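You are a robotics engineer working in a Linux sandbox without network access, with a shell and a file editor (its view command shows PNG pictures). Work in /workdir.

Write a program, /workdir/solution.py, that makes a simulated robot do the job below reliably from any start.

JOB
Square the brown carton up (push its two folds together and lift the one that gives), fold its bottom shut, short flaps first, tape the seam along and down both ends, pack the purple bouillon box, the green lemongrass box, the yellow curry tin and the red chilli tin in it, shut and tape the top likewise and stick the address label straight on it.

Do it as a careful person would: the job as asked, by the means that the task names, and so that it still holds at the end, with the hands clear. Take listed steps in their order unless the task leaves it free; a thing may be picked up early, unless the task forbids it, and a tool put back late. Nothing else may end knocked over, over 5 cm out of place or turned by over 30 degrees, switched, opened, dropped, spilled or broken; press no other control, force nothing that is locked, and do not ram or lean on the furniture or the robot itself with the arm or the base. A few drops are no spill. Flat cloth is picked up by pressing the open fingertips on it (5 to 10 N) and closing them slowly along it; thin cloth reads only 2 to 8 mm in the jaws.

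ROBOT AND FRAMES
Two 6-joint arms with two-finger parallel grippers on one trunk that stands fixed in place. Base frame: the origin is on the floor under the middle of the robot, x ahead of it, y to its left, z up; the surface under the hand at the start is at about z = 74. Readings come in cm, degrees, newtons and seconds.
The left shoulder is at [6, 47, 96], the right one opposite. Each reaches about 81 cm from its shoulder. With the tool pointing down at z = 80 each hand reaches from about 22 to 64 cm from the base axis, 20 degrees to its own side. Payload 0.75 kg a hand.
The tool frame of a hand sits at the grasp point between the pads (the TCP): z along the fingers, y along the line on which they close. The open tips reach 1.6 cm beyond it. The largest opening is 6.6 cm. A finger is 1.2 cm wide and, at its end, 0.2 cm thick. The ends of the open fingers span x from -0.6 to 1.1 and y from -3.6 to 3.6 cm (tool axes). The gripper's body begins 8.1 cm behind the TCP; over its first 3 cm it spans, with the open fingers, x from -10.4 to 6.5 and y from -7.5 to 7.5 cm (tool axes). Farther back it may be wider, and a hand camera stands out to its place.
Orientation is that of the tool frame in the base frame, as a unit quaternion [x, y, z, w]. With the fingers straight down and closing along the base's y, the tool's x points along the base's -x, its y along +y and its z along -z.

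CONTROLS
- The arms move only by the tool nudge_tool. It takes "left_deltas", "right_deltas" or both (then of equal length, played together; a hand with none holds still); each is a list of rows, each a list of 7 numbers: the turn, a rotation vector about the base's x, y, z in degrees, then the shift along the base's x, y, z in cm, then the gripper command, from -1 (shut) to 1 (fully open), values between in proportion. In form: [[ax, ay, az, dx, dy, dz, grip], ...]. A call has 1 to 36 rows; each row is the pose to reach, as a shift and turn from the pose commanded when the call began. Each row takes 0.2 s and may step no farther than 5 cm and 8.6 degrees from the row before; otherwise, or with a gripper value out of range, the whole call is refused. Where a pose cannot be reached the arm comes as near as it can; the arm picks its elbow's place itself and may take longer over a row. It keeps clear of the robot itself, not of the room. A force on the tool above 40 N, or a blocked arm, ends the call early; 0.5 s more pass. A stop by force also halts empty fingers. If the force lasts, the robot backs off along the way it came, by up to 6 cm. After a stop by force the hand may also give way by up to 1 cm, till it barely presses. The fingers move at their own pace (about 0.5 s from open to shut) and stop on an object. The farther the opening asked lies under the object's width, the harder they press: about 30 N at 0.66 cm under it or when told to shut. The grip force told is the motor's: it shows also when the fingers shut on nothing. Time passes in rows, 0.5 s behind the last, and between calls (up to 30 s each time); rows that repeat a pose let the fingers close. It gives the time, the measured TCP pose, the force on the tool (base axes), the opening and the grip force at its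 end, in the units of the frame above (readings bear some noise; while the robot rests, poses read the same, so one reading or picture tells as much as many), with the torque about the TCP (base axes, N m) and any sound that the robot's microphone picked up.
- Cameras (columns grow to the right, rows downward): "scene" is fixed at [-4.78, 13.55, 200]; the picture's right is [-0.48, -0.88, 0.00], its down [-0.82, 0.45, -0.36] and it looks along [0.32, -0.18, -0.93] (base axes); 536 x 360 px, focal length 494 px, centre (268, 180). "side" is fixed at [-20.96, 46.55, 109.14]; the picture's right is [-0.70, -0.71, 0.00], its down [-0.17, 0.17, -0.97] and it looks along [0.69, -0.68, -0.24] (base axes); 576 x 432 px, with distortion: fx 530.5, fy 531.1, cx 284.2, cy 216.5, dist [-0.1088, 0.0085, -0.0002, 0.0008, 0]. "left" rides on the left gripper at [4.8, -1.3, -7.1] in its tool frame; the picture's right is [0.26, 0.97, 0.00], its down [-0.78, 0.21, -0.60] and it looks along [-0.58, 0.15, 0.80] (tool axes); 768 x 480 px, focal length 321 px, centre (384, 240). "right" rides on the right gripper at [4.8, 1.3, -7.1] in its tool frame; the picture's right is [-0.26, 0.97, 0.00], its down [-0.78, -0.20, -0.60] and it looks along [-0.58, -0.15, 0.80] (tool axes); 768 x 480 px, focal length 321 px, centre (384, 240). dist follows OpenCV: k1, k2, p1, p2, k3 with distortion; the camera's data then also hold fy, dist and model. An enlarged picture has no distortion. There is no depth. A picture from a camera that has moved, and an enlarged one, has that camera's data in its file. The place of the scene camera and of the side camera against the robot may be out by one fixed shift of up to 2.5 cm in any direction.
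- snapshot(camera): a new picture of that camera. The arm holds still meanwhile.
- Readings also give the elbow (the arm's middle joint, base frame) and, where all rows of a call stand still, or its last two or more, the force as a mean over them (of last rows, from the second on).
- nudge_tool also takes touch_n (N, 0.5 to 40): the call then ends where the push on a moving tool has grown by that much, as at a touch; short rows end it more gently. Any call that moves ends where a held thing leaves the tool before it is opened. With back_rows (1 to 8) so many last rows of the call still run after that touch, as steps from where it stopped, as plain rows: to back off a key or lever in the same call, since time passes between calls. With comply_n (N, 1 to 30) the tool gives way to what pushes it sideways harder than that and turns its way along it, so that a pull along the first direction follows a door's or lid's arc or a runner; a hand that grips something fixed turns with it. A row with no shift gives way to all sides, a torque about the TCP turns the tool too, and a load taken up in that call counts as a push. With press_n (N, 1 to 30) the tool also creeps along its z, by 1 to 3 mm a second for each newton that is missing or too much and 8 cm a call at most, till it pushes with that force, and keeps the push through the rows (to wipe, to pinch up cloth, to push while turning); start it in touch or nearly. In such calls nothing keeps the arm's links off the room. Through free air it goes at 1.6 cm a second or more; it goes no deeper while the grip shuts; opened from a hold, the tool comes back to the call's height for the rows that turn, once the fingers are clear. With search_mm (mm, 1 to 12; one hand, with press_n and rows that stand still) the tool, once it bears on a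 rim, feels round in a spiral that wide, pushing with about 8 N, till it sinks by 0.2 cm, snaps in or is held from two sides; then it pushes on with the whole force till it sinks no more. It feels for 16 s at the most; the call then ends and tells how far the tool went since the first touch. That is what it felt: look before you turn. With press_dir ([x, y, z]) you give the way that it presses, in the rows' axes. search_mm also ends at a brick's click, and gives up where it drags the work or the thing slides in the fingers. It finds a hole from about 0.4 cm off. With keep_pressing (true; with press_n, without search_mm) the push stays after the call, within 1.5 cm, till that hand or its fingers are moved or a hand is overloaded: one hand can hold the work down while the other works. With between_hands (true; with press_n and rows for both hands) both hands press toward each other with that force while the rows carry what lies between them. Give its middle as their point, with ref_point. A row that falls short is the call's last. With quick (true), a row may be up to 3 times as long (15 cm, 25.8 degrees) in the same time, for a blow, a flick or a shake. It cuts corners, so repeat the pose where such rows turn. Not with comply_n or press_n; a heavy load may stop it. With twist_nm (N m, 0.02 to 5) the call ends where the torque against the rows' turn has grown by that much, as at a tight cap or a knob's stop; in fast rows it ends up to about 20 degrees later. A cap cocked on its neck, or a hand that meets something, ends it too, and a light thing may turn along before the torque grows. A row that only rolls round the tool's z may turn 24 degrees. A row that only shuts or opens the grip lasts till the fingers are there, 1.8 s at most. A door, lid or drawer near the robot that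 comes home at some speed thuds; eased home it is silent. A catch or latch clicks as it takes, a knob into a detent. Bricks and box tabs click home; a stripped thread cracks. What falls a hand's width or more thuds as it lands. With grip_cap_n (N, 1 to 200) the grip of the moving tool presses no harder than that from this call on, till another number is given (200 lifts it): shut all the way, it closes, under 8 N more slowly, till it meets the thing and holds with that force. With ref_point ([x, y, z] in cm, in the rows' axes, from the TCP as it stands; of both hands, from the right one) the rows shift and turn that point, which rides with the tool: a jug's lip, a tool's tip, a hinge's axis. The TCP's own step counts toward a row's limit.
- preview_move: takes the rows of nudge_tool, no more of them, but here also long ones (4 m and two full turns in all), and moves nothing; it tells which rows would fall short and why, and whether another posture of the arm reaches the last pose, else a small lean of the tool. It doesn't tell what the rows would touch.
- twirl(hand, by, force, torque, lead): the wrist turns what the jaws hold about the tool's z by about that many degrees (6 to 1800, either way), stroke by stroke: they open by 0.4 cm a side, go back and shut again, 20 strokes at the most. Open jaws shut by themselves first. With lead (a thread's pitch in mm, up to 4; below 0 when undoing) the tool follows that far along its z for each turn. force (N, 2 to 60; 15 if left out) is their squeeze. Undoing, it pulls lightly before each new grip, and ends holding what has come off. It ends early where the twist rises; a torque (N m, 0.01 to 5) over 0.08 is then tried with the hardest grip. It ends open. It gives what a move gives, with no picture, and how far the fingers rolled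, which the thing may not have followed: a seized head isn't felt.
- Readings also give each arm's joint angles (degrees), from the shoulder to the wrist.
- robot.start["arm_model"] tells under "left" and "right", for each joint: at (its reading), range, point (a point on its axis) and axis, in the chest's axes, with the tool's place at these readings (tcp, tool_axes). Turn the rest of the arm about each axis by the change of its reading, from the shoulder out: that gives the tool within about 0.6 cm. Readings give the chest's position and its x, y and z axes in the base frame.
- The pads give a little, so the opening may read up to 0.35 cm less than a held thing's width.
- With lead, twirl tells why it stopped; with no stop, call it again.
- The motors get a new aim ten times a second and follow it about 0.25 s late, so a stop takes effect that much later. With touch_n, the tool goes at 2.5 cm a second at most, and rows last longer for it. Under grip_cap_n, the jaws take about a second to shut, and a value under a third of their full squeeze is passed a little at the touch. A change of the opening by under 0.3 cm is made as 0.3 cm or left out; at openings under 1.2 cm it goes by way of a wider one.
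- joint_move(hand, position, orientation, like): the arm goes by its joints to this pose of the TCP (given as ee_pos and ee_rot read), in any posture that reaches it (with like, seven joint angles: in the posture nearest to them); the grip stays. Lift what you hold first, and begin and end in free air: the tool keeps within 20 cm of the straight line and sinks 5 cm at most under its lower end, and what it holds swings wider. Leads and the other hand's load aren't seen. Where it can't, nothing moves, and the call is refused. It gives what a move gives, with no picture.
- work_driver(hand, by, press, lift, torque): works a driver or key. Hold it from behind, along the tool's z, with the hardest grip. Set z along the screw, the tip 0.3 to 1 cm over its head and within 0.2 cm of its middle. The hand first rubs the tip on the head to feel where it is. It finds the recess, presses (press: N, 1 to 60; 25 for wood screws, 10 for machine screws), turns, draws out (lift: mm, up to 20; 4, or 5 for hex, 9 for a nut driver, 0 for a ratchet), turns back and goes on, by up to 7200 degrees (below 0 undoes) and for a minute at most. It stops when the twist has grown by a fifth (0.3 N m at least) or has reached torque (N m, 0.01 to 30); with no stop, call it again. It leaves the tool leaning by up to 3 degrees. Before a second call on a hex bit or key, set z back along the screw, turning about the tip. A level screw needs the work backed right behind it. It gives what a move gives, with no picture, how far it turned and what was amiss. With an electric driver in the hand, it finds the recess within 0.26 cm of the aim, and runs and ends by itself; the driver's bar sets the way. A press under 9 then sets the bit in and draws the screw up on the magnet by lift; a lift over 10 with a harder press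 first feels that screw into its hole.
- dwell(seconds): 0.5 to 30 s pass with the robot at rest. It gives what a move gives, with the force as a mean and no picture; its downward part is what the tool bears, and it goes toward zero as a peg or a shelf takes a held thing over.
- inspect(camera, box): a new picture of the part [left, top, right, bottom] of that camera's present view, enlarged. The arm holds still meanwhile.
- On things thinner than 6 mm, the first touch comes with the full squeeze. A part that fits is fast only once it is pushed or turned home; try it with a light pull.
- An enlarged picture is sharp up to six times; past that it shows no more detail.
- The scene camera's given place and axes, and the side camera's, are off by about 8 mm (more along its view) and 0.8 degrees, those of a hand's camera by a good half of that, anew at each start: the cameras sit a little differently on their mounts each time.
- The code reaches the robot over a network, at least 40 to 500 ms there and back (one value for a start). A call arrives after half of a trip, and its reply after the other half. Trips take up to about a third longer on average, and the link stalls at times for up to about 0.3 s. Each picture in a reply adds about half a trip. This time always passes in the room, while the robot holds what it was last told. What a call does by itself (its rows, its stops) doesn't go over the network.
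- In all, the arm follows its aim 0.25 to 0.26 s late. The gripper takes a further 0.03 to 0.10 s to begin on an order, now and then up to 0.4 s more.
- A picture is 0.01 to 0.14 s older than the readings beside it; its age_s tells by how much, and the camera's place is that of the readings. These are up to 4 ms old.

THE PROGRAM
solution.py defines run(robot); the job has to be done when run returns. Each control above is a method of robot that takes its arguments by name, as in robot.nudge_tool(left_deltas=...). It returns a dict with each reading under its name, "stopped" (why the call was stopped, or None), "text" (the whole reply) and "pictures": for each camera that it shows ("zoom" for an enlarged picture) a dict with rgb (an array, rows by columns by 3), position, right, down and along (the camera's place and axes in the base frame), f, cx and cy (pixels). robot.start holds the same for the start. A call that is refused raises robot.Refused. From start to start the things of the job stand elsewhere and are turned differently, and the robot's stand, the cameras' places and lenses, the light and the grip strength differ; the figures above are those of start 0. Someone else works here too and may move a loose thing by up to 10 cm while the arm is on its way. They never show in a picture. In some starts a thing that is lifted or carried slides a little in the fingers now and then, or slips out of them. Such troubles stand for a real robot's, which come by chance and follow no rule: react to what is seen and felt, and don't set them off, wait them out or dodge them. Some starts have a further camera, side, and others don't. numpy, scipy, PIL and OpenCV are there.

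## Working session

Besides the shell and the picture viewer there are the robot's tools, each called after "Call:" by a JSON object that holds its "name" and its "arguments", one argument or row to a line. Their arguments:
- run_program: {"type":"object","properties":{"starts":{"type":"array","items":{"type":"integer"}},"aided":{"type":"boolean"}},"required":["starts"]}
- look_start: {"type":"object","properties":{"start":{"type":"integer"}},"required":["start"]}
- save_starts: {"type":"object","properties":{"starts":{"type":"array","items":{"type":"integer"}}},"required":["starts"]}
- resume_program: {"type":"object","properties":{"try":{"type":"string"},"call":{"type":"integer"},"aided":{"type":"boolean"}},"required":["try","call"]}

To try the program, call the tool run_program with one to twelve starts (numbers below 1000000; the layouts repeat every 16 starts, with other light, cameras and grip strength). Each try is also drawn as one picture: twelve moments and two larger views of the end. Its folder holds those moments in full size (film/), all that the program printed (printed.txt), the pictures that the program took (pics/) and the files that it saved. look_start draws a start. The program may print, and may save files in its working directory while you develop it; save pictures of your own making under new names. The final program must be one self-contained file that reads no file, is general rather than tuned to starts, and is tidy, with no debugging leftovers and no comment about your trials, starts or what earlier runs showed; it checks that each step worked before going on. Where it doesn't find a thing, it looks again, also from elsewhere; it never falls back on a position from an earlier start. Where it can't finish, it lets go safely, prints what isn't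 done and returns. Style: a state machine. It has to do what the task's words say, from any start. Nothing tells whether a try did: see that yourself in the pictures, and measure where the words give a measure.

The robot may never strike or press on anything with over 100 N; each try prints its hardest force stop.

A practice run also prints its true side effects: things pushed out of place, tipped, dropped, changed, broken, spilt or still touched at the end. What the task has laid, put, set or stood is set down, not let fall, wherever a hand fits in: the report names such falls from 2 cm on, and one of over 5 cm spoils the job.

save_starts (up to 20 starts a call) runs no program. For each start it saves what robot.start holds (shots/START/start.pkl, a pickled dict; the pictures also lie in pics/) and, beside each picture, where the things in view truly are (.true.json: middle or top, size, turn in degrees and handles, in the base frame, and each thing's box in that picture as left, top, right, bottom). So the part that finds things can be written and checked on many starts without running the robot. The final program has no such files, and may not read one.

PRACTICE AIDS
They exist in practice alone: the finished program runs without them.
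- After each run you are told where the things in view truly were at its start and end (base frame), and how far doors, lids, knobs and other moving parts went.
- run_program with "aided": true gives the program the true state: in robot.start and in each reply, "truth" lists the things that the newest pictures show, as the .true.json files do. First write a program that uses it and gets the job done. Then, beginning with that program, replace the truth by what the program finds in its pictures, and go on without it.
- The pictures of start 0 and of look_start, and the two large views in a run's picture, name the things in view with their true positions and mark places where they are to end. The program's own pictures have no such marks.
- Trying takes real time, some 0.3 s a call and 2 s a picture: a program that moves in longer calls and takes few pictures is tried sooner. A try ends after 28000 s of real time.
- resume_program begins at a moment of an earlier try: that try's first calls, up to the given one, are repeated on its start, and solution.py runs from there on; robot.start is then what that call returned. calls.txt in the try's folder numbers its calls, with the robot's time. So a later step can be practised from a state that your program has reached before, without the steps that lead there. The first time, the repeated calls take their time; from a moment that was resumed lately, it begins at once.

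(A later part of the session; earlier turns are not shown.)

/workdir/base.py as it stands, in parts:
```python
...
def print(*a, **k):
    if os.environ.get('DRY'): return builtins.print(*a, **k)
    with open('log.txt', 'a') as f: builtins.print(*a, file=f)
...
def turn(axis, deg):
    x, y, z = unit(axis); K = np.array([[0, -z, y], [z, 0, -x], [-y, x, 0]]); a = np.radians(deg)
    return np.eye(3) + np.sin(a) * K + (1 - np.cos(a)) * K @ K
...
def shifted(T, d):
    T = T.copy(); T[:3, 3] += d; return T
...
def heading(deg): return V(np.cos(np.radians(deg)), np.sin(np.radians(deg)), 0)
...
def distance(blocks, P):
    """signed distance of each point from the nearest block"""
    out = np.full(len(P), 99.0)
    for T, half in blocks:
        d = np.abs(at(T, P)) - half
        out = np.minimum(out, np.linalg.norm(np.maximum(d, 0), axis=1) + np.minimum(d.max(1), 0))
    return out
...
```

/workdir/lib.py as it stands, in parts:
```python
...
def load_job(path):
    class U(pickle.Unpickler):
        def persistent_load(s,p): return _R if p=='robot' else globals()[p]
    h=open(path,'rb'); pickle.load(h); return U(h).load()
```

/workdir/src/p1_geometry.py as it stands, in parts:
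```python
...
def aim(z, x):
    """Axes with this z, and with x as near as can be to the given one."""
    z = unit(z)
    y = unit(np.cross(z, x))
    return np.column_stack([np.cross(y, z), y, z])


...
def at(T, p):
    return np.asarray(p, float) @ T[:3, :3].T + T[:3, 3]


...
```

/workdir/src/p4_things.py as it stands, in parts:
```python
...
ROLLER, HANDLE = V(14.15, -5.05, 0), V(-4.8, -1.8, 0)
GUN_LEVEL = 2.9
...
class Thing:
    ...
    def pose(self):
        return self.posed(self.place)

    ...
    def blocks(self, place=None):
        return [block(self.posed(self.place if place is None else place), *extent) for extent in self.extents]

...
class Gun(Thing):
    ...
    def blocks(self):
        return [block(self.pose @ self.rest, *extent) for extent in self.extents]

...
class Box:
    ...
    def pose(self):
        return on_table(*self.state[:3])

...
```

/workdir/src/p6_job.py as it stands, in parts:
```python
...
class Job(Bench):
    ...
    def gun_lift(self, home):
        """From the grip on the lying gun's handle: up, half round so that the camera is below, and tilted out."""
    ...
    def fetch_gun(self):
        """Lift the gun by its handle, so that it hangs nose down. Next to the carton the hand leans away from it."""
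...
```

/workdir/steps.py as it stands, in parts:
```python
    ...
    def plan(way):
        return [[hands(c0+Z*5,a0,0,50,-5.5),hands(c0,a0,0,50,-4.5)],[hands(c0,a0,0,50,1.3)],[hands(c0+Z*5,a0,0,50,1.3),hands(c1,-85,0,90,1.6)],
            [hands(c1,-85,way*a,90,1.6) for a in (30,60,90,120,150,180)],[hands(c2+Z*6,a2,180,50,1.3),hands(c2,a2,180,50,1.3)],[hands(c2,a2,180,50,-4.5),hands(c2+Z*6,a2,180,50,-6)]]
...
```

```bash
cd /workdir && cat tmp/fg.py && grep -n "def fetch_gun" -A75 src/p6_job.py
```

```text
from lib import *
for R in sorted(glob.glob('runs/144_*'))+['runs/141_start125']:
    job=load_job(sorted(glob.glob(R+'/job_*fetch_gun.pkl'))[0]); arm,gun,self=job.right,job.gun,job
    grip = lambda twist, roll: gun.pose @ pose(turn(X, roll) @ aim(-Z, heading(twist)), HANDLE + Z * (GUN_LEVEL + 0.1))
    path = lambda how: [shifted(grip(*how), Z * 9), grip(*how)] + self.gun_lift(grip(*how))
    room=lambda how: distance(self.box.blocks(), np.vstack([at(T, arm.shapes[-1]) for T in path(how)[:2]])).min()
    t=time.time(); how = max(product(range(-16, 17, 2), range(0, 25, 6)), key=lambda how:min(arm.plan(path(how))[0], 4) + 3 * min(room(how), 1.5) - norm(how) / 10)
    print(R,how,room((how[0],0)),room(how),arm.plan(path(how))[0],round(time.time()-t,1),job.edge)
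486:    def fetch_gun(self):
487-        """Lift the gun by its handle, so that it hangs nose down. Next to the carton the hand leans away from it."""
488-        arm, gun, self.taped = self.right, self.gun, False
489-        self.locate([gun], [arm])
490-        grip = lambda twist, roll: gun.pose @ pose(turn(X, roll) @ aim(-Z, heading(twist)), HANDLE + Z * (GUN_LEVEL + 0.1))
491-        path = lambda how: [shifted(grip(*how), Z * 9), grip(*how)] + self.gun_lift(grip(*how))
492-
493-        def worth(how):
494-            room = distance(self.box.blocks(), np.vstack([at(T, arm.shapes[-1]) for T in path(how)[:2]])).min()
495-            return min(arm.plan(path(how))[0], 4) + 3 * min(room, 1.5) - norm(how) / 10
496-        how = max(product(range(-16, 17, 2), range(0, 25, 6)), key=worth)
497-        arm.grip(OPEN, hold=0)
498-        arm.goto(path(how))
499-        self.sight(gun, arm)
500-        arm.move(grip(*how), cm=1.5)
501-        arm.grip(0, grip_cap_n=200)
502-        if not 1.4 < arm.width < 3:
503-            raise Trouble('missed the gun\'s handle')
504-        if self.gun_home is None:
505-            self.gun_home = grip(*how)
506-        self.gun_grip, self.put_back = pose(aim(V(cosd(GUN_ANGLE), 0, -sind(GUN_ANGLE)), X), HANDLE - Z * 0.4), self.lay_gun
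507-        arm.move(path(how)[2:], deg=8, loaded=True, carrying=True)
508-        del self.hands.obstacles[gun.name]
509-        return 'hang_gun'
510-
511-    def hang_gun(self):
512-        """Measure how the gun hangs; in a lighter grip, swivel it to the angle at which the arm reaches both ends of the carton."""
513-        arm, wrist = self.right, pose(p=-HAND * Z)
514-        show = self.with_gun(17, 2.5, 3)
515-        for swivels in range(3):
516-            arm.move(show, cm=2.5, deg=4, hold=3, loaded=True, carrying=True)
517-            if not self.see_gun(range(-30, 57, 2)):
518-                raise Trouble('cannot see how the gun hangs')
519-            miss = np.degrees(np.arccos(self.gun_grip[0, 2])) - GUN_ANGLE
520-            if abs(miss) < 5 or swivels == 2:
521-                break
522-            arm.grip(0, grip_cap_n=6)
523-            arm.move(show @ wrist @ pose(turn(Y, 15 * np.sign(miss) - 2)) @ inv(wrist), deg=3, hold=3, loaded=True, carrying=True)
524-            arm.grip(0, grip_cap_n=200)
525-            self.gun_grip = self.gun_grip @ pose(turn(Y, miss))
526-        self.sag = np.zeros(3)
527-        self.roll((17, 2.5, 3), cm=1.5)
528-        self.see_gun()
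529-        return 'tape'
530-
531-    def with_gun(self, x, z, lean, push=0.0):
532-        """Tool pose that sets the roller at x and z and has it push along the seam; arm, wrist and pads give under that."""
533-        T = gun_pose(x, z, lean) @ self.gun_grip
534-        moment = push * (T[2, 3] - z) + 1.6 * (x - T[0, 3])
535-        return self.box.pose @ pose(turn(Y, -0.06 * moment) @ T[:3, :3], T[:3, 3] + V(0.39 * push, 0.14 * abs(push), self.box.top))
536-
537-    def lean_in_reach(self, x, z):
538-        """The gun's lean beyond the left wall. The elbow must stay bent, as a straight arm reads its friction as a great force."""
539-        return next((lean for lean in range(58, 49, -1) if self.right.postures(self.with_gun(x, z, lean))[0][2] > 47), 49)
540-
541-    def see_gun(self, swivels=(0, -3, 3)):
542-        """Fit the gun's pose in the hand, starting from the likeliest of some turns about the line between the pads; tells whether it is seen."""
543-        tool, G = self.right.pose, inv(self.gun_grip)
544-        views = [self.eyes.hand(self.left), self.eyes.scene(at(tool @ G, GUN_TAPE), 8)]
545-        model = lambda x: at(tool @ nudged(x, np.zeros(3)) @ G, GUN_TAPE)
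546-        start = likeliest(views, 'tape', model, [V(0, 0, 0, 0, a, 0) for a in sorted(swivels, key=abs)])
547-        fit = Fit(views, 'tape', model, start, (0.4, 0.3, 0.4, 1.5, 3, 1.5), 16)
548-        seen = fit.share > 0.17 and fit.count > 20
549-        if seen:
550-            self.gun_grip = inv(nudged(fit.x, np.zeros(3)) @ G)
551-            self.right.held = at(inv(self.gun_grip), GUN_TAPE.reshape(-1, 3)[::3])
552-        return seen
553-
554-    def roll(self, *waypoints, borne=False, cm=0.6, deg=3):
555-        """Move the roller through places given as for with_gun; unless the carton bears it, note how far it trails."""
556-        arm, roller = self.right, at(inv(self.gun_grip), ROLLER)
557-        arm.move([shifted(self.with_gun(*w), self.sag) for w in waypoints], cm=cm, deg=deg, loaded=True, carrying=True)
558-        if not borne:
559-            self.sag = at(arm.goal, roller) - at(arm.pose, roller)
560-
561-    def hear(self, sound, otherwise):
```

```bash
cd /workdir && cat src/p1_geometry.py && cat src/p2_arms.py
```

```text
"""Erects a carton, tapes its bottom, packs it, tapes its top and labels it.

Lengths are in cm and angles in degrees; a pose is a 4 x 4 matrix in the base frame.
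The job is a state machine (class Job). It first calibrates both arms and the scene
camera against the flat carton and then works from models fitted to the pictures.
"""
from itertools import combinations, product

import cv2
import numpy as np
from scipy.spatial.transform import Rotation

X, Y, Z = np.eye(3)
TABLE = 74.0
TIP = 1.6
OPEN = 6.6


class Trouble(Exception):
    """A step did not work."""


# ------------------------------------------------------------------ geometry

def V(*values):
    return np.array(values, float)


def norm(v):
    return float(np.linalg.norm(v))


def unit(v):
    return np.asarray(v, float) / max(norm(v), 1e-9)


def sind(a):
    return np.sin(np.radians(a))


def cosd(a):
    return np.cos(np.radians(a))


def wrap(a):
    return (a + 180) % 360 - 180


def heading(a):
    return V(cosd(a), sind(a), 0)


def bearing(v):
    return float(np.degrees(np.arctan2(v[1], v[0])))


def tilt(toward, a):
    """Straight down, swung by a toward a level direction."""
    return unit(toward) * sind(a) - Z * cosd(a)


def turn(axis, a):
    x, y, z = unit(axis)
    K = np.array([[0, -z, y], [z, 0, -x], [-y, x, 0]])
    return np.eye(3) + sind(a) * K + (1 - cosd(a)) * K @ K


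def spin(v):
    return turn(v, norm(v))


def rotvec(R):
    return np.degrees(Rotation.from_matrix(R).as_rotvec())


def aim(z, x):
    """Axes with this z, and with x as near as can be to the given one."""
    z = unit(z)
    y = unit(np.cross(z, x))
    return np.column_stack([np.cross(y, z), y, z])


def pose(R=np.eye(3), p=(0, 0, 0)):
    T = np.eye(4)
    T[:3, :3], T[:3, 3] = R, p
    return T


def on_table(x, y, yaw):
    return pose(turn(Z, yaw), (x, y, TABLE))


def place_of(T):
    return V(T[0, 3], T[1, 3], bearing(T[:3, 0]))


def tip_pose(R, p, side=0.0):
    """Tool pose that puts the fingertip at tool y = side on the point p."""
    return pose(R, p - R @ V(0, side, TIP))


def nudged(x, pivot):
    """The motion by the shift x[:3] and the rotation vector x[3:6] about a pivot."""
    R = spin(x[3:6])
    return pose(R, pivot + x[:3] - R @ pivot)


def inv(T):
    return pose(T[:3, :3].T, -T[:3, :3].T @ T[:3, 3])


def at(T, p):
    return np.asarray(p, float) @ T[:3, :3].T + T[:3, 3]


def shifted(T, d):
    return pose(T[:3, :3], T[:3, 3] + d)


def blend(A, B, t):
    return pose(spin(rotvec(B[:3, :3] @ A[:3, :3].T) * t) @ A[:3, :3], A[:3, 3] * (1 - t) + B[:3, 3] * t)


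def gap(A, B):
    """Distance and angle between two poses."""
    cosine = (np.trace(B[:3, :3] @ A[:3, :3].T) - 1) / 2
    return V(norm(A[:3, 3] - B[:3, 3]), np.degrees(np.arccos(np.clip(cosine, -1, 1))))


def steps_between(A, B, cm, deg):
    return max(1, int(np.ceil(max(gap(A, B) / (cm, deg)) - 1e-6)))


def dense(poses, cm=3.0, deg=8.0):
    out = poses[:1]
    for A, B in zip(poses, poses[1:]):
        n = steps_between(A, B, cm, deg)
        out += [blend(A, B, (k + 1) / n) for k in range(n)]
    return out


def grid(x, y, z, n=2):
    """Points that fill a box, n along each axis; with n = 2 its corners."""
    return np.stack(np.meshgrid(*[np.linspace(*r, k) for r, k in zip((x, y, z), np.resize(n, 3))]), -1).reshape(-1, 3)


def drum(x, y, radius, z):
    """Corners of an upright cylinder."""
    return np.array([heading(a) * radius + (x, y, h) for a in range(0, 360, 20) for h in z])


def block(T, x, y, z, rounding=0.0):
    """An obstacle: the ranges x, y and z in the frame T, its upright edges rounded."""
    ranges = np.array([x, y, z], float)
    return inv(T @ pose(p=ranges.mean(1))), np.diff(ranges)[:, 0] / 2 - (rounding, rounding, 0), rounding


def distance(blocks, points):
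    """Signed distance of each point from the nearest block."""
    signed = lambda a, b: np.hypot(np.maximum(a, 0), np.maximum(b, 0)) + np.minimum(np.maximum(a, b), 0)
    out = np.full(len(points), 99.0)
    for T, half, rounding in blocks:
        x, y, z = (np.abs(at(T, points)) - half).T
        out = np.minimum(out, signed(signed(x, y) - rounding, z))
    return out


# ---------------------------------------------------------------------- arms

LIMITS = np.array([[-175, 175], [-104, 70], [24, 178], [-175, 175], [-105, 126], [-175, 175]], float)
UPPER_ARM, FOREARM, HAND = np.hypot(6, 30), 30.0, 20.0
ELBOW_KINK = np.degrees(np.arctan2(6, 30))
TOOL_AXES = np.column_stack([-Z, Y, X])
PARKED, SIDE = V(-40, -25, 120, 0, 50, 0), 56
FURNITURE = [block(np.eye(4), (-50, 150), (-150, 150), (0, TABLE)),
             block(np.eye(4), (-30, 19), (-150, 150), (0, 85)),
             block(np.eye(4), (19, 150), (-150, -SIDE), (0, 83)),
             block(np.eye(4), (19, 150), (36, 150), (0, 83))]


def hand_points(sign, width):
    """Points on the fingers, their rail, the wrist, the camera and its counterpart (tool frame)."""
    fingers = [(sx * (0.55 + 0.33 * d if d < 7 else 2.0), sy * (width / 2 + y), TIP - d)
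               for d in (0, 1.5, 3, 4.5, 6.4, 8.5) for sx in (1, -1) for sy in (1, -1)
               for y in (0.07 * max(0, d - 1.5), min(2.6, 0.2 + 0.37 * d))]
    return np.vstack([fingers, grid((-3, 2.7), (-7.5, 7.5), (-11, -8.1), (3, 8, 2)), grid((-3.5, 2), (-2.5, 2.5), (-22, -11), (2, 2, 5)),
                      grid((4.3, 6.5), (-1.3 * sign - 1.2, -1.3 * sign + 1.2), (-9.5, -7)),
                      grid((-11.5, -5), (-2.3, 2.3), (-14, -9), (4, 3, 2))])


class Arm:
    """One arm. All of its poses and joint angles are true ones: the readings plus the calibrated offsets."""

    def __init__(self, hands, side):
        self.hands, self.side, self.sign = hands, side, 1 if side == 'left' else -1
        self.shoulder = V(6, 47 * self.sign, 96)
        self.base = [block(pose(p=self.shoulder), (-11, 11), (-11, 11), (-30, 14), 11)]
        self.offset = np.zeros(6)
        self.shapes = [hand_points(self.sign, w) for w in range(8)]
        self.held = np.zeros((0, 3))
        self.jaws = OPEN
        # Per big joint: the way it last ran, its sag and dead band, and the doubt about those two.
        self.way = np.zeros(3)
        self.slack = np.array([[0, 0.12], [-0.5, 0.65], [-0.2, 0.38]])
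        self.doubt = np.array([np.diag(d) for d in ((0.05, 0.005), (0.2, 0.05), (0.2, 0.03))])

    def read(self, reply):
        self.reading = np.delete(V(*reply[self.side + '_joint angles']), 2)
        self.read_pose = pose(Rotation.from_quat(reply[self.side + '_ee_rot']).as_matrix(), reply[self.side + '_ee_pos'])
        self.force = V(*reply[self.side + '_wrist_force'])
        self.moment = V(*reply[self.side + '_moment']) * 100
        self.width = reply[self.side + '_grip_width']

    def resume(self):
        """Take the present pose as the commanded one, as the robot does after a stop."""
        self.command, self.goal, self.way = self.read_pose, self.pose, np.zeros(3)

    @property
    def q(self):
        return self.reading + self.offset

    @property
    def pose(self):
        return self.correction(self.reading, self.offset) @ self.read_pose

    @property
    def tip(self):
        return at(self.pose, (0, 0, TIP))

    @property
    def lag(self):
        return self.goal[:3, 3] - self.pose[:3, 3]

    def correction(self, reading, offset):
        return self.forward(reading + offset) @ inv(self.forward(reading))

    def chain(self, q):
        """Tool pose, elbow and wrist."""
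        R = turn(Z, -self.sign * q[0]) @ turn(Y, q[1])
        elbow = self.shoulder + R @ V(6, 0, 30)
        R = R @ turn(Y, q[2] - 90)
        wrist = elbow + R[:, 0] * FOREARM
        R = R @ turn(X, -self.sign * q[3]) @ turn(Y, q[4]) @ turn(X, -self.sign * q[5])
        return pose(R @ TOOL_AXES, wrist + R[:, 0] * HAND), elbow, wrist

    def forward(self, q):
        return self.chain(q)[0]

    def postures(self, T):
        """Both wrist postures for a pose; out of reach the elbow lies beyond its limit."""
        w = T[:3, 3] - HAND * T[:3, 2] - self.shoulder
        d = np.clip(norm(w), 5, UPPER_ARM + FOREARM - 0.02)
        corner = lambda a, b, c: np.degrees(np.arccos((a * a + b * b - c * c) / (2 * a * b)))
        q1 = bearing((w[2], np.hypot(w[0], w[1]))) - corner(UPPER_ARM, d, FOREARM) - ELBOW_KINK
        q2 = 180 - corner(UPPER_ARM, FOREARM, d) + ELBOW_KINK
        R = (turn(Z, bearing(w)) @ turn(Y, q1 + q2 - 90)).T @ T[:3, :3] @ TOOL_AXES.T
        bend = np.degrees(np.arccos(np.clip(R[0, 0], -1, 1)))
        return [V(-self.sign * bearing(w), q1, q2, -self.sign * bearing((-f * R[2, 0], f * R[1, 0])), f * bend,
                  -self.sign * bearing((f * R[0, 2], f * R[0, 1]))) for f in (1, -1)]

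    def margin(self, q):
        """Degrees to the nearest joint limit or to the straight wrist."""
        q = q - self.offset
        return min((q - LIMITS[:, 0]).min(), (LIMITS[:, 1] - q).min(), abs(q[4]) - 6)

    def track(self, poses, q):
        """The joint angles that carry on from q through the poses."""
        out = []
        for T in poses:
            q = q + min((wrap(p - q) for p in self.postures(T)), key=lambda d: np.abs(d).sum())
            out.append(q)
        return out

    def plan(self, path):
        """The margin and the first joint angles of the best posture for a path."""
        poses = dense(path)
        ways = [(min(map(self.margin, self.track(poses, q))), q) for q in self.postures(path[0])]
        return max(ways, key=lambda w: min(w[0], 10) - np.abs(w[1] - self.q).sum() / 200)

    def choose(self, options, path_of):
        """Of several options the one whose path is followed best."""
        def worth(option):
            path = path_of(option)
            margin, q = self.plan(path)
            room = distance(FURNITURE[1:], np.vstack([at(T, self.shapes[-1]) for T in path])).min()
            return min(margin, 12) + 4 * min(room - 1, 0) - np.abs(q - self.q).sum() / 100
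        return max(options, key=worth)

    def look_pose(self, eye, target, up):
        """The tool pose that sets the camera at eye, looking at target."""
        R = aim(target - eye, up) @ aim(V(-0.58, 0.15 * self.sign, 0.8), X).T
        return pose(R, eye - R @ V(4.8, -1.3 * self.sign, -7.1))

    def body(self, q, width=None):
        """Points on the arm and on what it holds, and their radii."""
        T, elbow, wrist = self.chain(q)
        t = np.linspace(0, 1, 8)[:, None]
        links = np.vstack([wrist + t * (elbow - wrist), wrist + t[:3] * (T[:3, 3] - wrist), elbow + t[:5] * (self.shoulder - elbow)])
        hand = np.vstack([self.shapes[int(np.clip(round(self.width if width is None else width), 0, 7))], self.held])
        return np.vstack([at(T, hand), links]), np.r_[np.zeros(len(hand)), np.full(len(links), 3.5)]

    def lead(self, path):
        """Commands that carry the joints through their dead band onto the wanted poses."""
        track, out = self.track([self.goal] + path, self.q), []
        for before, q in zip(track, track[1:]):
            self.way = np.clip(self.way + (q - before)[:3] / 0.08, -1, 1)
            T = self.forward(q - self.offset + np.r_[self.slack[:, 0] + self.slack[:, 1] * self.way, 0, 0, 0])
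            last = out[-1] if out else self.command
            out.append(blend(last, T, 1 / max(1, *gap(last, T) / (4.9, 8.4))))
        return out

    def learn(self, before):
        """Update sag and dead band from where a free move came to rest."""
        now = self.postures(self.read_pose)[0]
        miss = self.postures(self.command)[0] - now
        for j in range(3):
            h = V(1, self.way[j])
            error = miss[j] - h @ self.slack[j]
            if abs(h[1]) == 1 and (self.reading[j] - before[j]) * h[1] > 0.3 and abs(error) < 1.2:
                P = self.doubt[j] + np.diag([0.02, 0.0005])
                gain = P @ h / (h @ P @ h + 0.04)
                self.slack[j] += gain * error
                self.doubt[j] = P - np.outer(gain, h @ P)

    def play(self, path, jaws, **how):
        self.hands.play({self: path}, {self: jaws}, **how)

    def move(self, path, jaws=None, **how):
        self.hands.move({self: path}, {} if jaws is None else {self: jaws}, **how)

    def shift(self, d, **how):
        self.move(shifted(self.goal, d), **how)

    def grip(self, jaws, hold=1, **how):
        self.move(self.goal, jaws, hold=hold, loaded=True, **how)

    def settle(self, T, times=2):
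        """Correct the goal until the hand truly stands at T."""
        for _ in range(times):
            error = T[:3, 3] - self.pose[:3, 3]
            if norm(error) > 0.12:
                self.shift(0.8 * error, loaded=True)

    def feel(self, d, most, step=0.35):
        """Step along d until the hand stays behind; gives its pose at the touch."""
        behind = np.clip(self.lag @ d, -0.2, 0.2)
        for _ in range(int(most / step) + 1):
            last = self.pose[:3, 3]
            self.shift(d * step, loaded=True)
            if (self.pose[:3, 3] - last) @ d < step / 2 and (self.lag @ d - behind > 0.45 or -self.force @ d > 11):
                return self.pose
        raise Trouble('felt nothing where a surface should be')

    def swing(self, q, splits=2):
        """Go to a posture by the joints, in shorter legs if the robot refuses; tells whether it got there."""
        T, like = self.forward(q - self.offset), np.insert(q - self.offset, 2, 0)
        try:
            reply = self.hands.call('joint_move', hand=self.side, position=T[:3, 3].tolist(), like=like.tolist(),
                                    orientation=Rotation.from_matrix(T[:3, :3]).as_quat().tolist())
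        except self.hands.robot.Refused:
            return splits > 0 and all(self.swing(x, splits - 1) for x in ((self.q + q) / 2, q))
        self.resume()
        self.doubt[:, 0, 0] += (0.02, 0.4, 0.2)
        if reply['stopped']:
            raise Trouble(reply['stopped'])
        self.command = T
        return True

    def travel(self, q):
        if not any(all(self.swing(x) for x in self.hands.route(self, q, detour=k > 0)) for k in range(5)):
            raise Trouble(f'the {self.side} arm found no way')

    def goto(self, path):
        """Go to the first pose of a path, clear of everything, in a posture that can follow the rest."""
        margin, q = self.plan(path)
        if margin < 0:
            raise Trouble(f'out of the {self.side} arm\'s reach')
        self.travel(q)


class Hands:
    """Both arms, and the obstacles that they keep clear of."""

    def __init__(self, robot):
        self.robot, self.obstacles, self.rng = robot, {}, np.random.default_rng(1)
        self.arms = self.left, self.right = Arm(self, 'left'), Arm(self, 'right')
        for arm in self.arms:
            arm.read(robot.start)
            arm.resume()

    def call(self, name, **args):
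        reply = getattr(self.robot, name)(**args)
        for arm in self.arms:
            if arm.side + '_ee_pos' in reply:
                arm.read(reply)
        return reply

    def play(self, paths, jaws=None, loaded=False, carrying=False, **options):
        """One row per pose. loaded: the hands bear on something. carrying: losing a held thing is trouble."""
        n = max(map(len, paths.values()))
        padded = lambda rows: (list(rows) + [rows[-1]] * n)[:n]
        paths = {arm: padded(path) for arm, path in paths.items()}
        jaws = {arm: padded(np.atleast_1d((jaws or {}).get(arm, arm.jaws))) for arm in paths}
        first, restarts, heard = 0, 0, ''
        while first < n:
            last, rows, before = min(n, first + 36), {}, {arm: arm.reading for arm in paths}
            for arm, path in paths.items():
                C, led = arm.command, arm.lead(path[first:last])
                rows[arm.side + '_deltas'] = [
                    np.r_[rotvec(T[:3, :3] @ C[:3, :3].T), T[:3, 3] - C[:3, 3], np.clip(2 * w / OPEN - 1, -1, 1)].tolist()
                    for T, w in zip(led, jaws[arm][first:last])]
                arm.command, arm.goal, arm.jaws = led[-1], path[last - 1], jaws[arm][last - 1]
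            reply = self.call('nudge_tool', **rows, **options)
            stopped, heard = reply['stopped'], heard + str(reply.get('heard'))
            for arm in paths:
                if stopped or 'short' in reply['text']:
                    arm.resume()
                elif not loaded:
                    arm.learn(before[arm])
            if stopped:
                if carrying or 'held thing' not in stopped:
                    raise Trouble(stopped)
                restarts += 1
                if restarts > 2:
                    break
                last = min(range(first, last), key=lambda i: sum(gap(paths[arm][i], arm.pose) @ (1, 0.25) for arm in paths))
            first = last
        self.heard = heard

    def move(self, goals, jaws=None, cm=3.0, deg=6.5, hold=1, **how):
        """Straight through each hand's waypoints, all hands in step."""
        goals = {arm: [arm.goal] + (g if isinstance(g, list) else [g]) for arm, g in goals.items()}
        for arm in jaws or {}:
            goals.setdefault(arm, [arm.goal, arm.goal])
        paths = {arm: [] for arm in goals}
        for i in range(max(map(len, goals.values())) - 1):
            legs = {arm: (g[min(i, len(g) - 1)], g[min(i + 1, len(g) - 1)]) for arm, g in goals.items()}
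            n = max(steps_between(A, B, cm, deg) for A, B in legs.values())
            for arm, (A, B) in legs.items():
                paths[arm] += [blend(A, B, (k + 1) / n) for k in range(n)]
        self.play({arm: path + path[-1:] * hold for arm, path in paths.items()}, jaws, **how)

    def blocks(self, skip=()):
        return [b for name, blocks in self.obstacles.items() if name not in skip for b in blocks]

    def room(self, arm, q, blocks=None, width=None):
        """Clearance of a posture from the furniture, the arm's own base and the blocks (by default all things)."""
        points, radii = arm.body(q, width)
        things = FURNITURE + (self.blocks() if blocks is None else blocks)
        return min((distance(things, points) - radii).min(), distance(arm.base, points[radii == 0]).min())

    def allows(self, arm, path, blocks=None, width=None, room=0.35):
        """Whether an arm can follow a path and has room at its waypoints."""
        if max(norm(T[:3, 3] - HAND * T[:3, 2] - arm.shoulder) for T in path) > UPPER_ARM + FOREARM - 1:
            return False
        margin, q = arm.plan(path)
        return margin > 4 and all(self.room(arm, x, blocks, width) > room for x in arm.track(path, q))

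    def route(self, arm, b, detour, want=3.0):
        """Joint waypoints to the posture b that keep clear of everything, the other arm included."""
        other = self.left if arm is self.right else self.right
        peer, peer_radii = (x[::2] for x in other.body(other.q))
        a, rng = arm.q, self.rng

        def room(q):
            points, radii = arm.body(q)
            apart = np.linalg.norm(points[::2, None] - peer, axis=2) - radii[::2, None] - peer_radii
            return min(self.room(arm, q), apart.min() - 2)

        def clear(p, q, room_p, room_q):
            A, B = arm.forward(p)[:3, 3], arm.forward(q)[:3, 3]
            n = int(np.abs((q - p) * (1, 1, 1, 0.4, 0.5, 0.3)).max() / 3) + 2
            for t in sorted(np.arange(1, n) / n, key=lambda t: abs(t - 0.5)):
                x = p + (q - p) * t
                P = arm.forward(x)[:3, 3]
                if P[2] < min(A[2], B[2]) - 4 or norm(P - A - (B - A) * t) > 16:
                    return False
                if room(x) < min(want, room_p - 0.3 + 8 * t, room_q - 0.3 + 8 * (1 - t)):
                    return False
            return True

        ends = room(a), room(b)
        if not detour and clear(a, b, *ends):
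            return [b]
        trees = [[a]], [[b]]
        for tree, q, end in zip(trees, (a, b), ends):
            T = arm.forward(q)
            for z in (8, 16) if end < want + 2 else ():
                x = arm.track([shifted(T, (Z + unit(arm.shoulder - T[:3, 3]) / 4) * z)], q)[0]
                if arm.margin(x) > 4 and x[2] > 45 and room(x) > want and clear(q, x, end, 9):
                    tree.append([q, x])
        for k in range(1200):
            x = a + (b - a) * rng.uniform() + rng.normal(0, (14, 12, 14, 20, 20, 20)) * (0.5 + k % 400 / 150) - (8, 12, 0, 0, 0, 0)
            if arm.margin(x) < 4 or x[2] < 55 or x[0] > 85 or room(x) < want + 0.5:
                continue
            links = []
            for tree, end in zip(trees, ends):
                near = sorted(tree[1:], key=lambda way: np.abs(way[-1] - x).sum())[:3]
                links.append(next((way for way in tree[:1] + near if clear(way[-1], x, end if len(way) == 1 else 9, 9)), None))
            if all(links):
                return links[0][1:] + [x] + links[1][::-1]
            for tree, way in zip(trees, links):
                if way:
                    tree.append(way + [x])
        raise Trouble(f'no free way for the {arm.side} arm')
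```

```bash
cd /workdir && cat > tmp/fg2.py <<'EOF'
from lib import *
R='runs/144_start120'
job=load_job(sorted(glob.glob(R+'/job_*fetch_gun.pkl'))[0]); arm,gun,self=job.right,job.gun,job
print(gun.pose.round(2), self.box.pose.round(2))
grip = lambda twist, roll: gun.pose @ pose(turn(X, roll) @ aim(-Z, heading(twist)), HANDLE + Z * (GUN_LEVEL + 0.1))
path = lambda how: [shifted(grip(*how), Z * 9), grip(*how)] + self.gun_lift(grip(*how))
room=lambda how: distance(self.box.blocks(), np.vstack([at(T, arm.shapes[-1]) for T in path(how)[:2]])).min()
for roll in range(-24,25,6):
    print(roll,[ (round(room((t,roll)),1), round(arm.plan(path((t,roll)))[0])) for t in range(-16,17,8)])
print(grip(0,0).round(2))
EOF
PYTHONPATH=.:$PYTHONPATH python3 tmp/fg2.py; grep -n "def gun_lift" -A14 src/p6_job.py; grep -n "def lay_gun" -A30 src/p6_job.py
```

```text
[[  0.99  -0.12   0.    49.42]
 [  0.12   0.99   0.   -33.47]
 [  0.     0.     1.    74.  ]
 [  0.     0.     0.     1.  ]] [[  0.76   0.65   0.    41.25]
 [ -0.65   0.76   0.   -16.04]
 [  0.     0.     1.    74.  ]
 [  0.     0.     0.     1.  ]]
-24 [(np.float64(-3.0), 10), (np.float64(-3.4), 10), (np.float64(-2.6), 5), (np.float64(-3.6), -2), (np.float64(-3.4), -63)]
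-18 [(np.float64(-2.4), 10), (np.float64(-2.8), 10), (np.float64(-2.1), 5), (np.float64(-3.0), -2), (np.float64(-2.9), -63)]
-12 [(np.float64(-1.7), 10), (np.float64(-2.2), 10), (np.float64(-1.5), 5), (np.float64(-2.3), -3), (np.float64(-2.3), -63)]
-6 [(np.float64(-1.0), 10), (np.float64(-1.5), 10), (np.float64(-0.8), 5), (np.float64(-1.6), -3), (np.float64(-1.6), -8)]
0 [(np.float64(-0.2), 10), (np.float64(-0.8), 10), (np.float64(-0.0), 5), (np.float64(-0.8), -3), (np.float64(-0.9), 1)]
6 [(np.float64(0.5), 10), (np.float64(-0.2), 4), (np.float64(0.6), -4), (np.float64(-0.1), -8), (np.float64(-0.2), 1)]
12 [(np.float64(1.2), 2), (np.float64(0.6), -6), (np.float64(1.2), -8), (np.float64(0.6), -8), (np.float64(0.4), 0)]
18 [(np.float64(2.0), -7), (np.float64(1.6), -8), (np.float64(1.9), -8), (np.float64(1.4), -8), (np.float64(1.2), 0)]
24 [(np.float64(2.2), -8), (np.float64(2.2), -8), (np.float64(2.2), -8), (np.float64(2.2), -8), (np.float64(2.1), -1)]
[[  0.99   0.12   0.    44.87]
 [  0.12  -0.99   0.   -35.84]
 [  0.     0.    -1.    77.  ]
 [  0.     0.     0.     1.  ]]
473:    def gun_lift(self, home):
474-        """From the grip on the lying gun's handle: up, half round so that the camera is below, and tilted out."""
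475-        arm, box = self.right, self.box
476-        grip, R = home[:3, 3], aim(-Z, home[:3, 0])
477-        aside = at(box.pose, (19, -3, box.top + 22))
478-        first, last = bearing(grip - arm.shoulder), bearing(aside - arm.shoulder)
479-        above = lambda t: arm.shoulder + heading(first + t * (last - first)) * 38 + Z * 21
480-        path = [pose(R, grip + (above(0) - grip) * (1 - cosd(a), 1 - cosd(a), sind(a))) for a in (20, 40, 60, 90)]
481-        path[0][:3, :3] = home[:3, :3]
482-        total = (box.state[2] - 90 - bearing(R[:, 0])) % 360 - 360 * (wrap(bearing(R[:, 0]) - first) < 0)
483-        path += [pose(turn(Z, total * k / 4) @ R, above(k / 8)) for k in range(1, 5)]
484-        return path + [pose(box.pose[:3, :3] @ aim(tilt(Y, 55), -Y), aside)]
485-
486-    def fetch_gun(self):
487-        """Lift the gun by its handle, so that it hangs nose down. Next to the carton the hand leans away from it."""
640:    def lay_gun(self):
641-        """Set the gun's nose on the table where it lay, and lower the handle."""
642-        arm, home = self.right, self.gun_home
643-        if arm.width < 1.4:
644-            raise Trouble('the gun has slipped from the hand')
645-        x = at(inv(self.box.pose), at(arm.pose @ inv(self.gun_grip), ROLLER))[0]
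646-        out = min(4, 46 - norm((home[:3, 3] - arm.shoulder)[:2]))
647-        lay = [shifted(home, home[:3, 0] * s + Z * (z - 3)) for s, z in
648-               ((out, 26), (out, 19.5), (out - 3.4, 16.3), (out - 6.5, 12), ((out - 6.5) / 2, 7.3), (0, 3.2))]
649-        over = [self.with_gun(max(x, -11), 4, 25 * (x < 0)), self.with_gun(max(x, 0), 4, 0), self.with_gun(14, 4, 0)]
650-        arm.move(over + self.gun_lift(home)[-2:2:-1] + lay[:1], deg=8, loaded=True, carrying=True)
651-        arm.move(lay[1:], cm=1.5, loaded=True, carrying=True)
652-        arm.held = np.zeros((0, 3))
653-        arm.grip(OPEN)
654-        arm.shift(Z * 11, loaded=True)
655-        self.gun.place = place_of(self.gun_bed)
656-        self.note(self.gun)
657-
658-    def return_gun(self):
659-        self.park(self.left)
660-        self.put_back = None
661-        self.lay_gun()
662-        return 'find_gun'
663-
664-    def find_gun(self):
665-        """Check that the gun is back in its place; if it has fallen, see where and how it lies, and rescue it."""
666-        self.park(self.left, self.right)
667-        guns = [Gun(roll, (20, 78, -68, -2), range(-180, 180, 4)) for roll in (0, 180, -90)]
668-        for view in self.views(guns[0].region, [self.right]) if self.gun_home is not None else ():
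669-            lying = max(guns[:2], key=lambda gun: gun.match(view))
670-            found = [gun for gun in (lying, guns[2]) if self.confirm(gun, view, gun.seek(view))]
```

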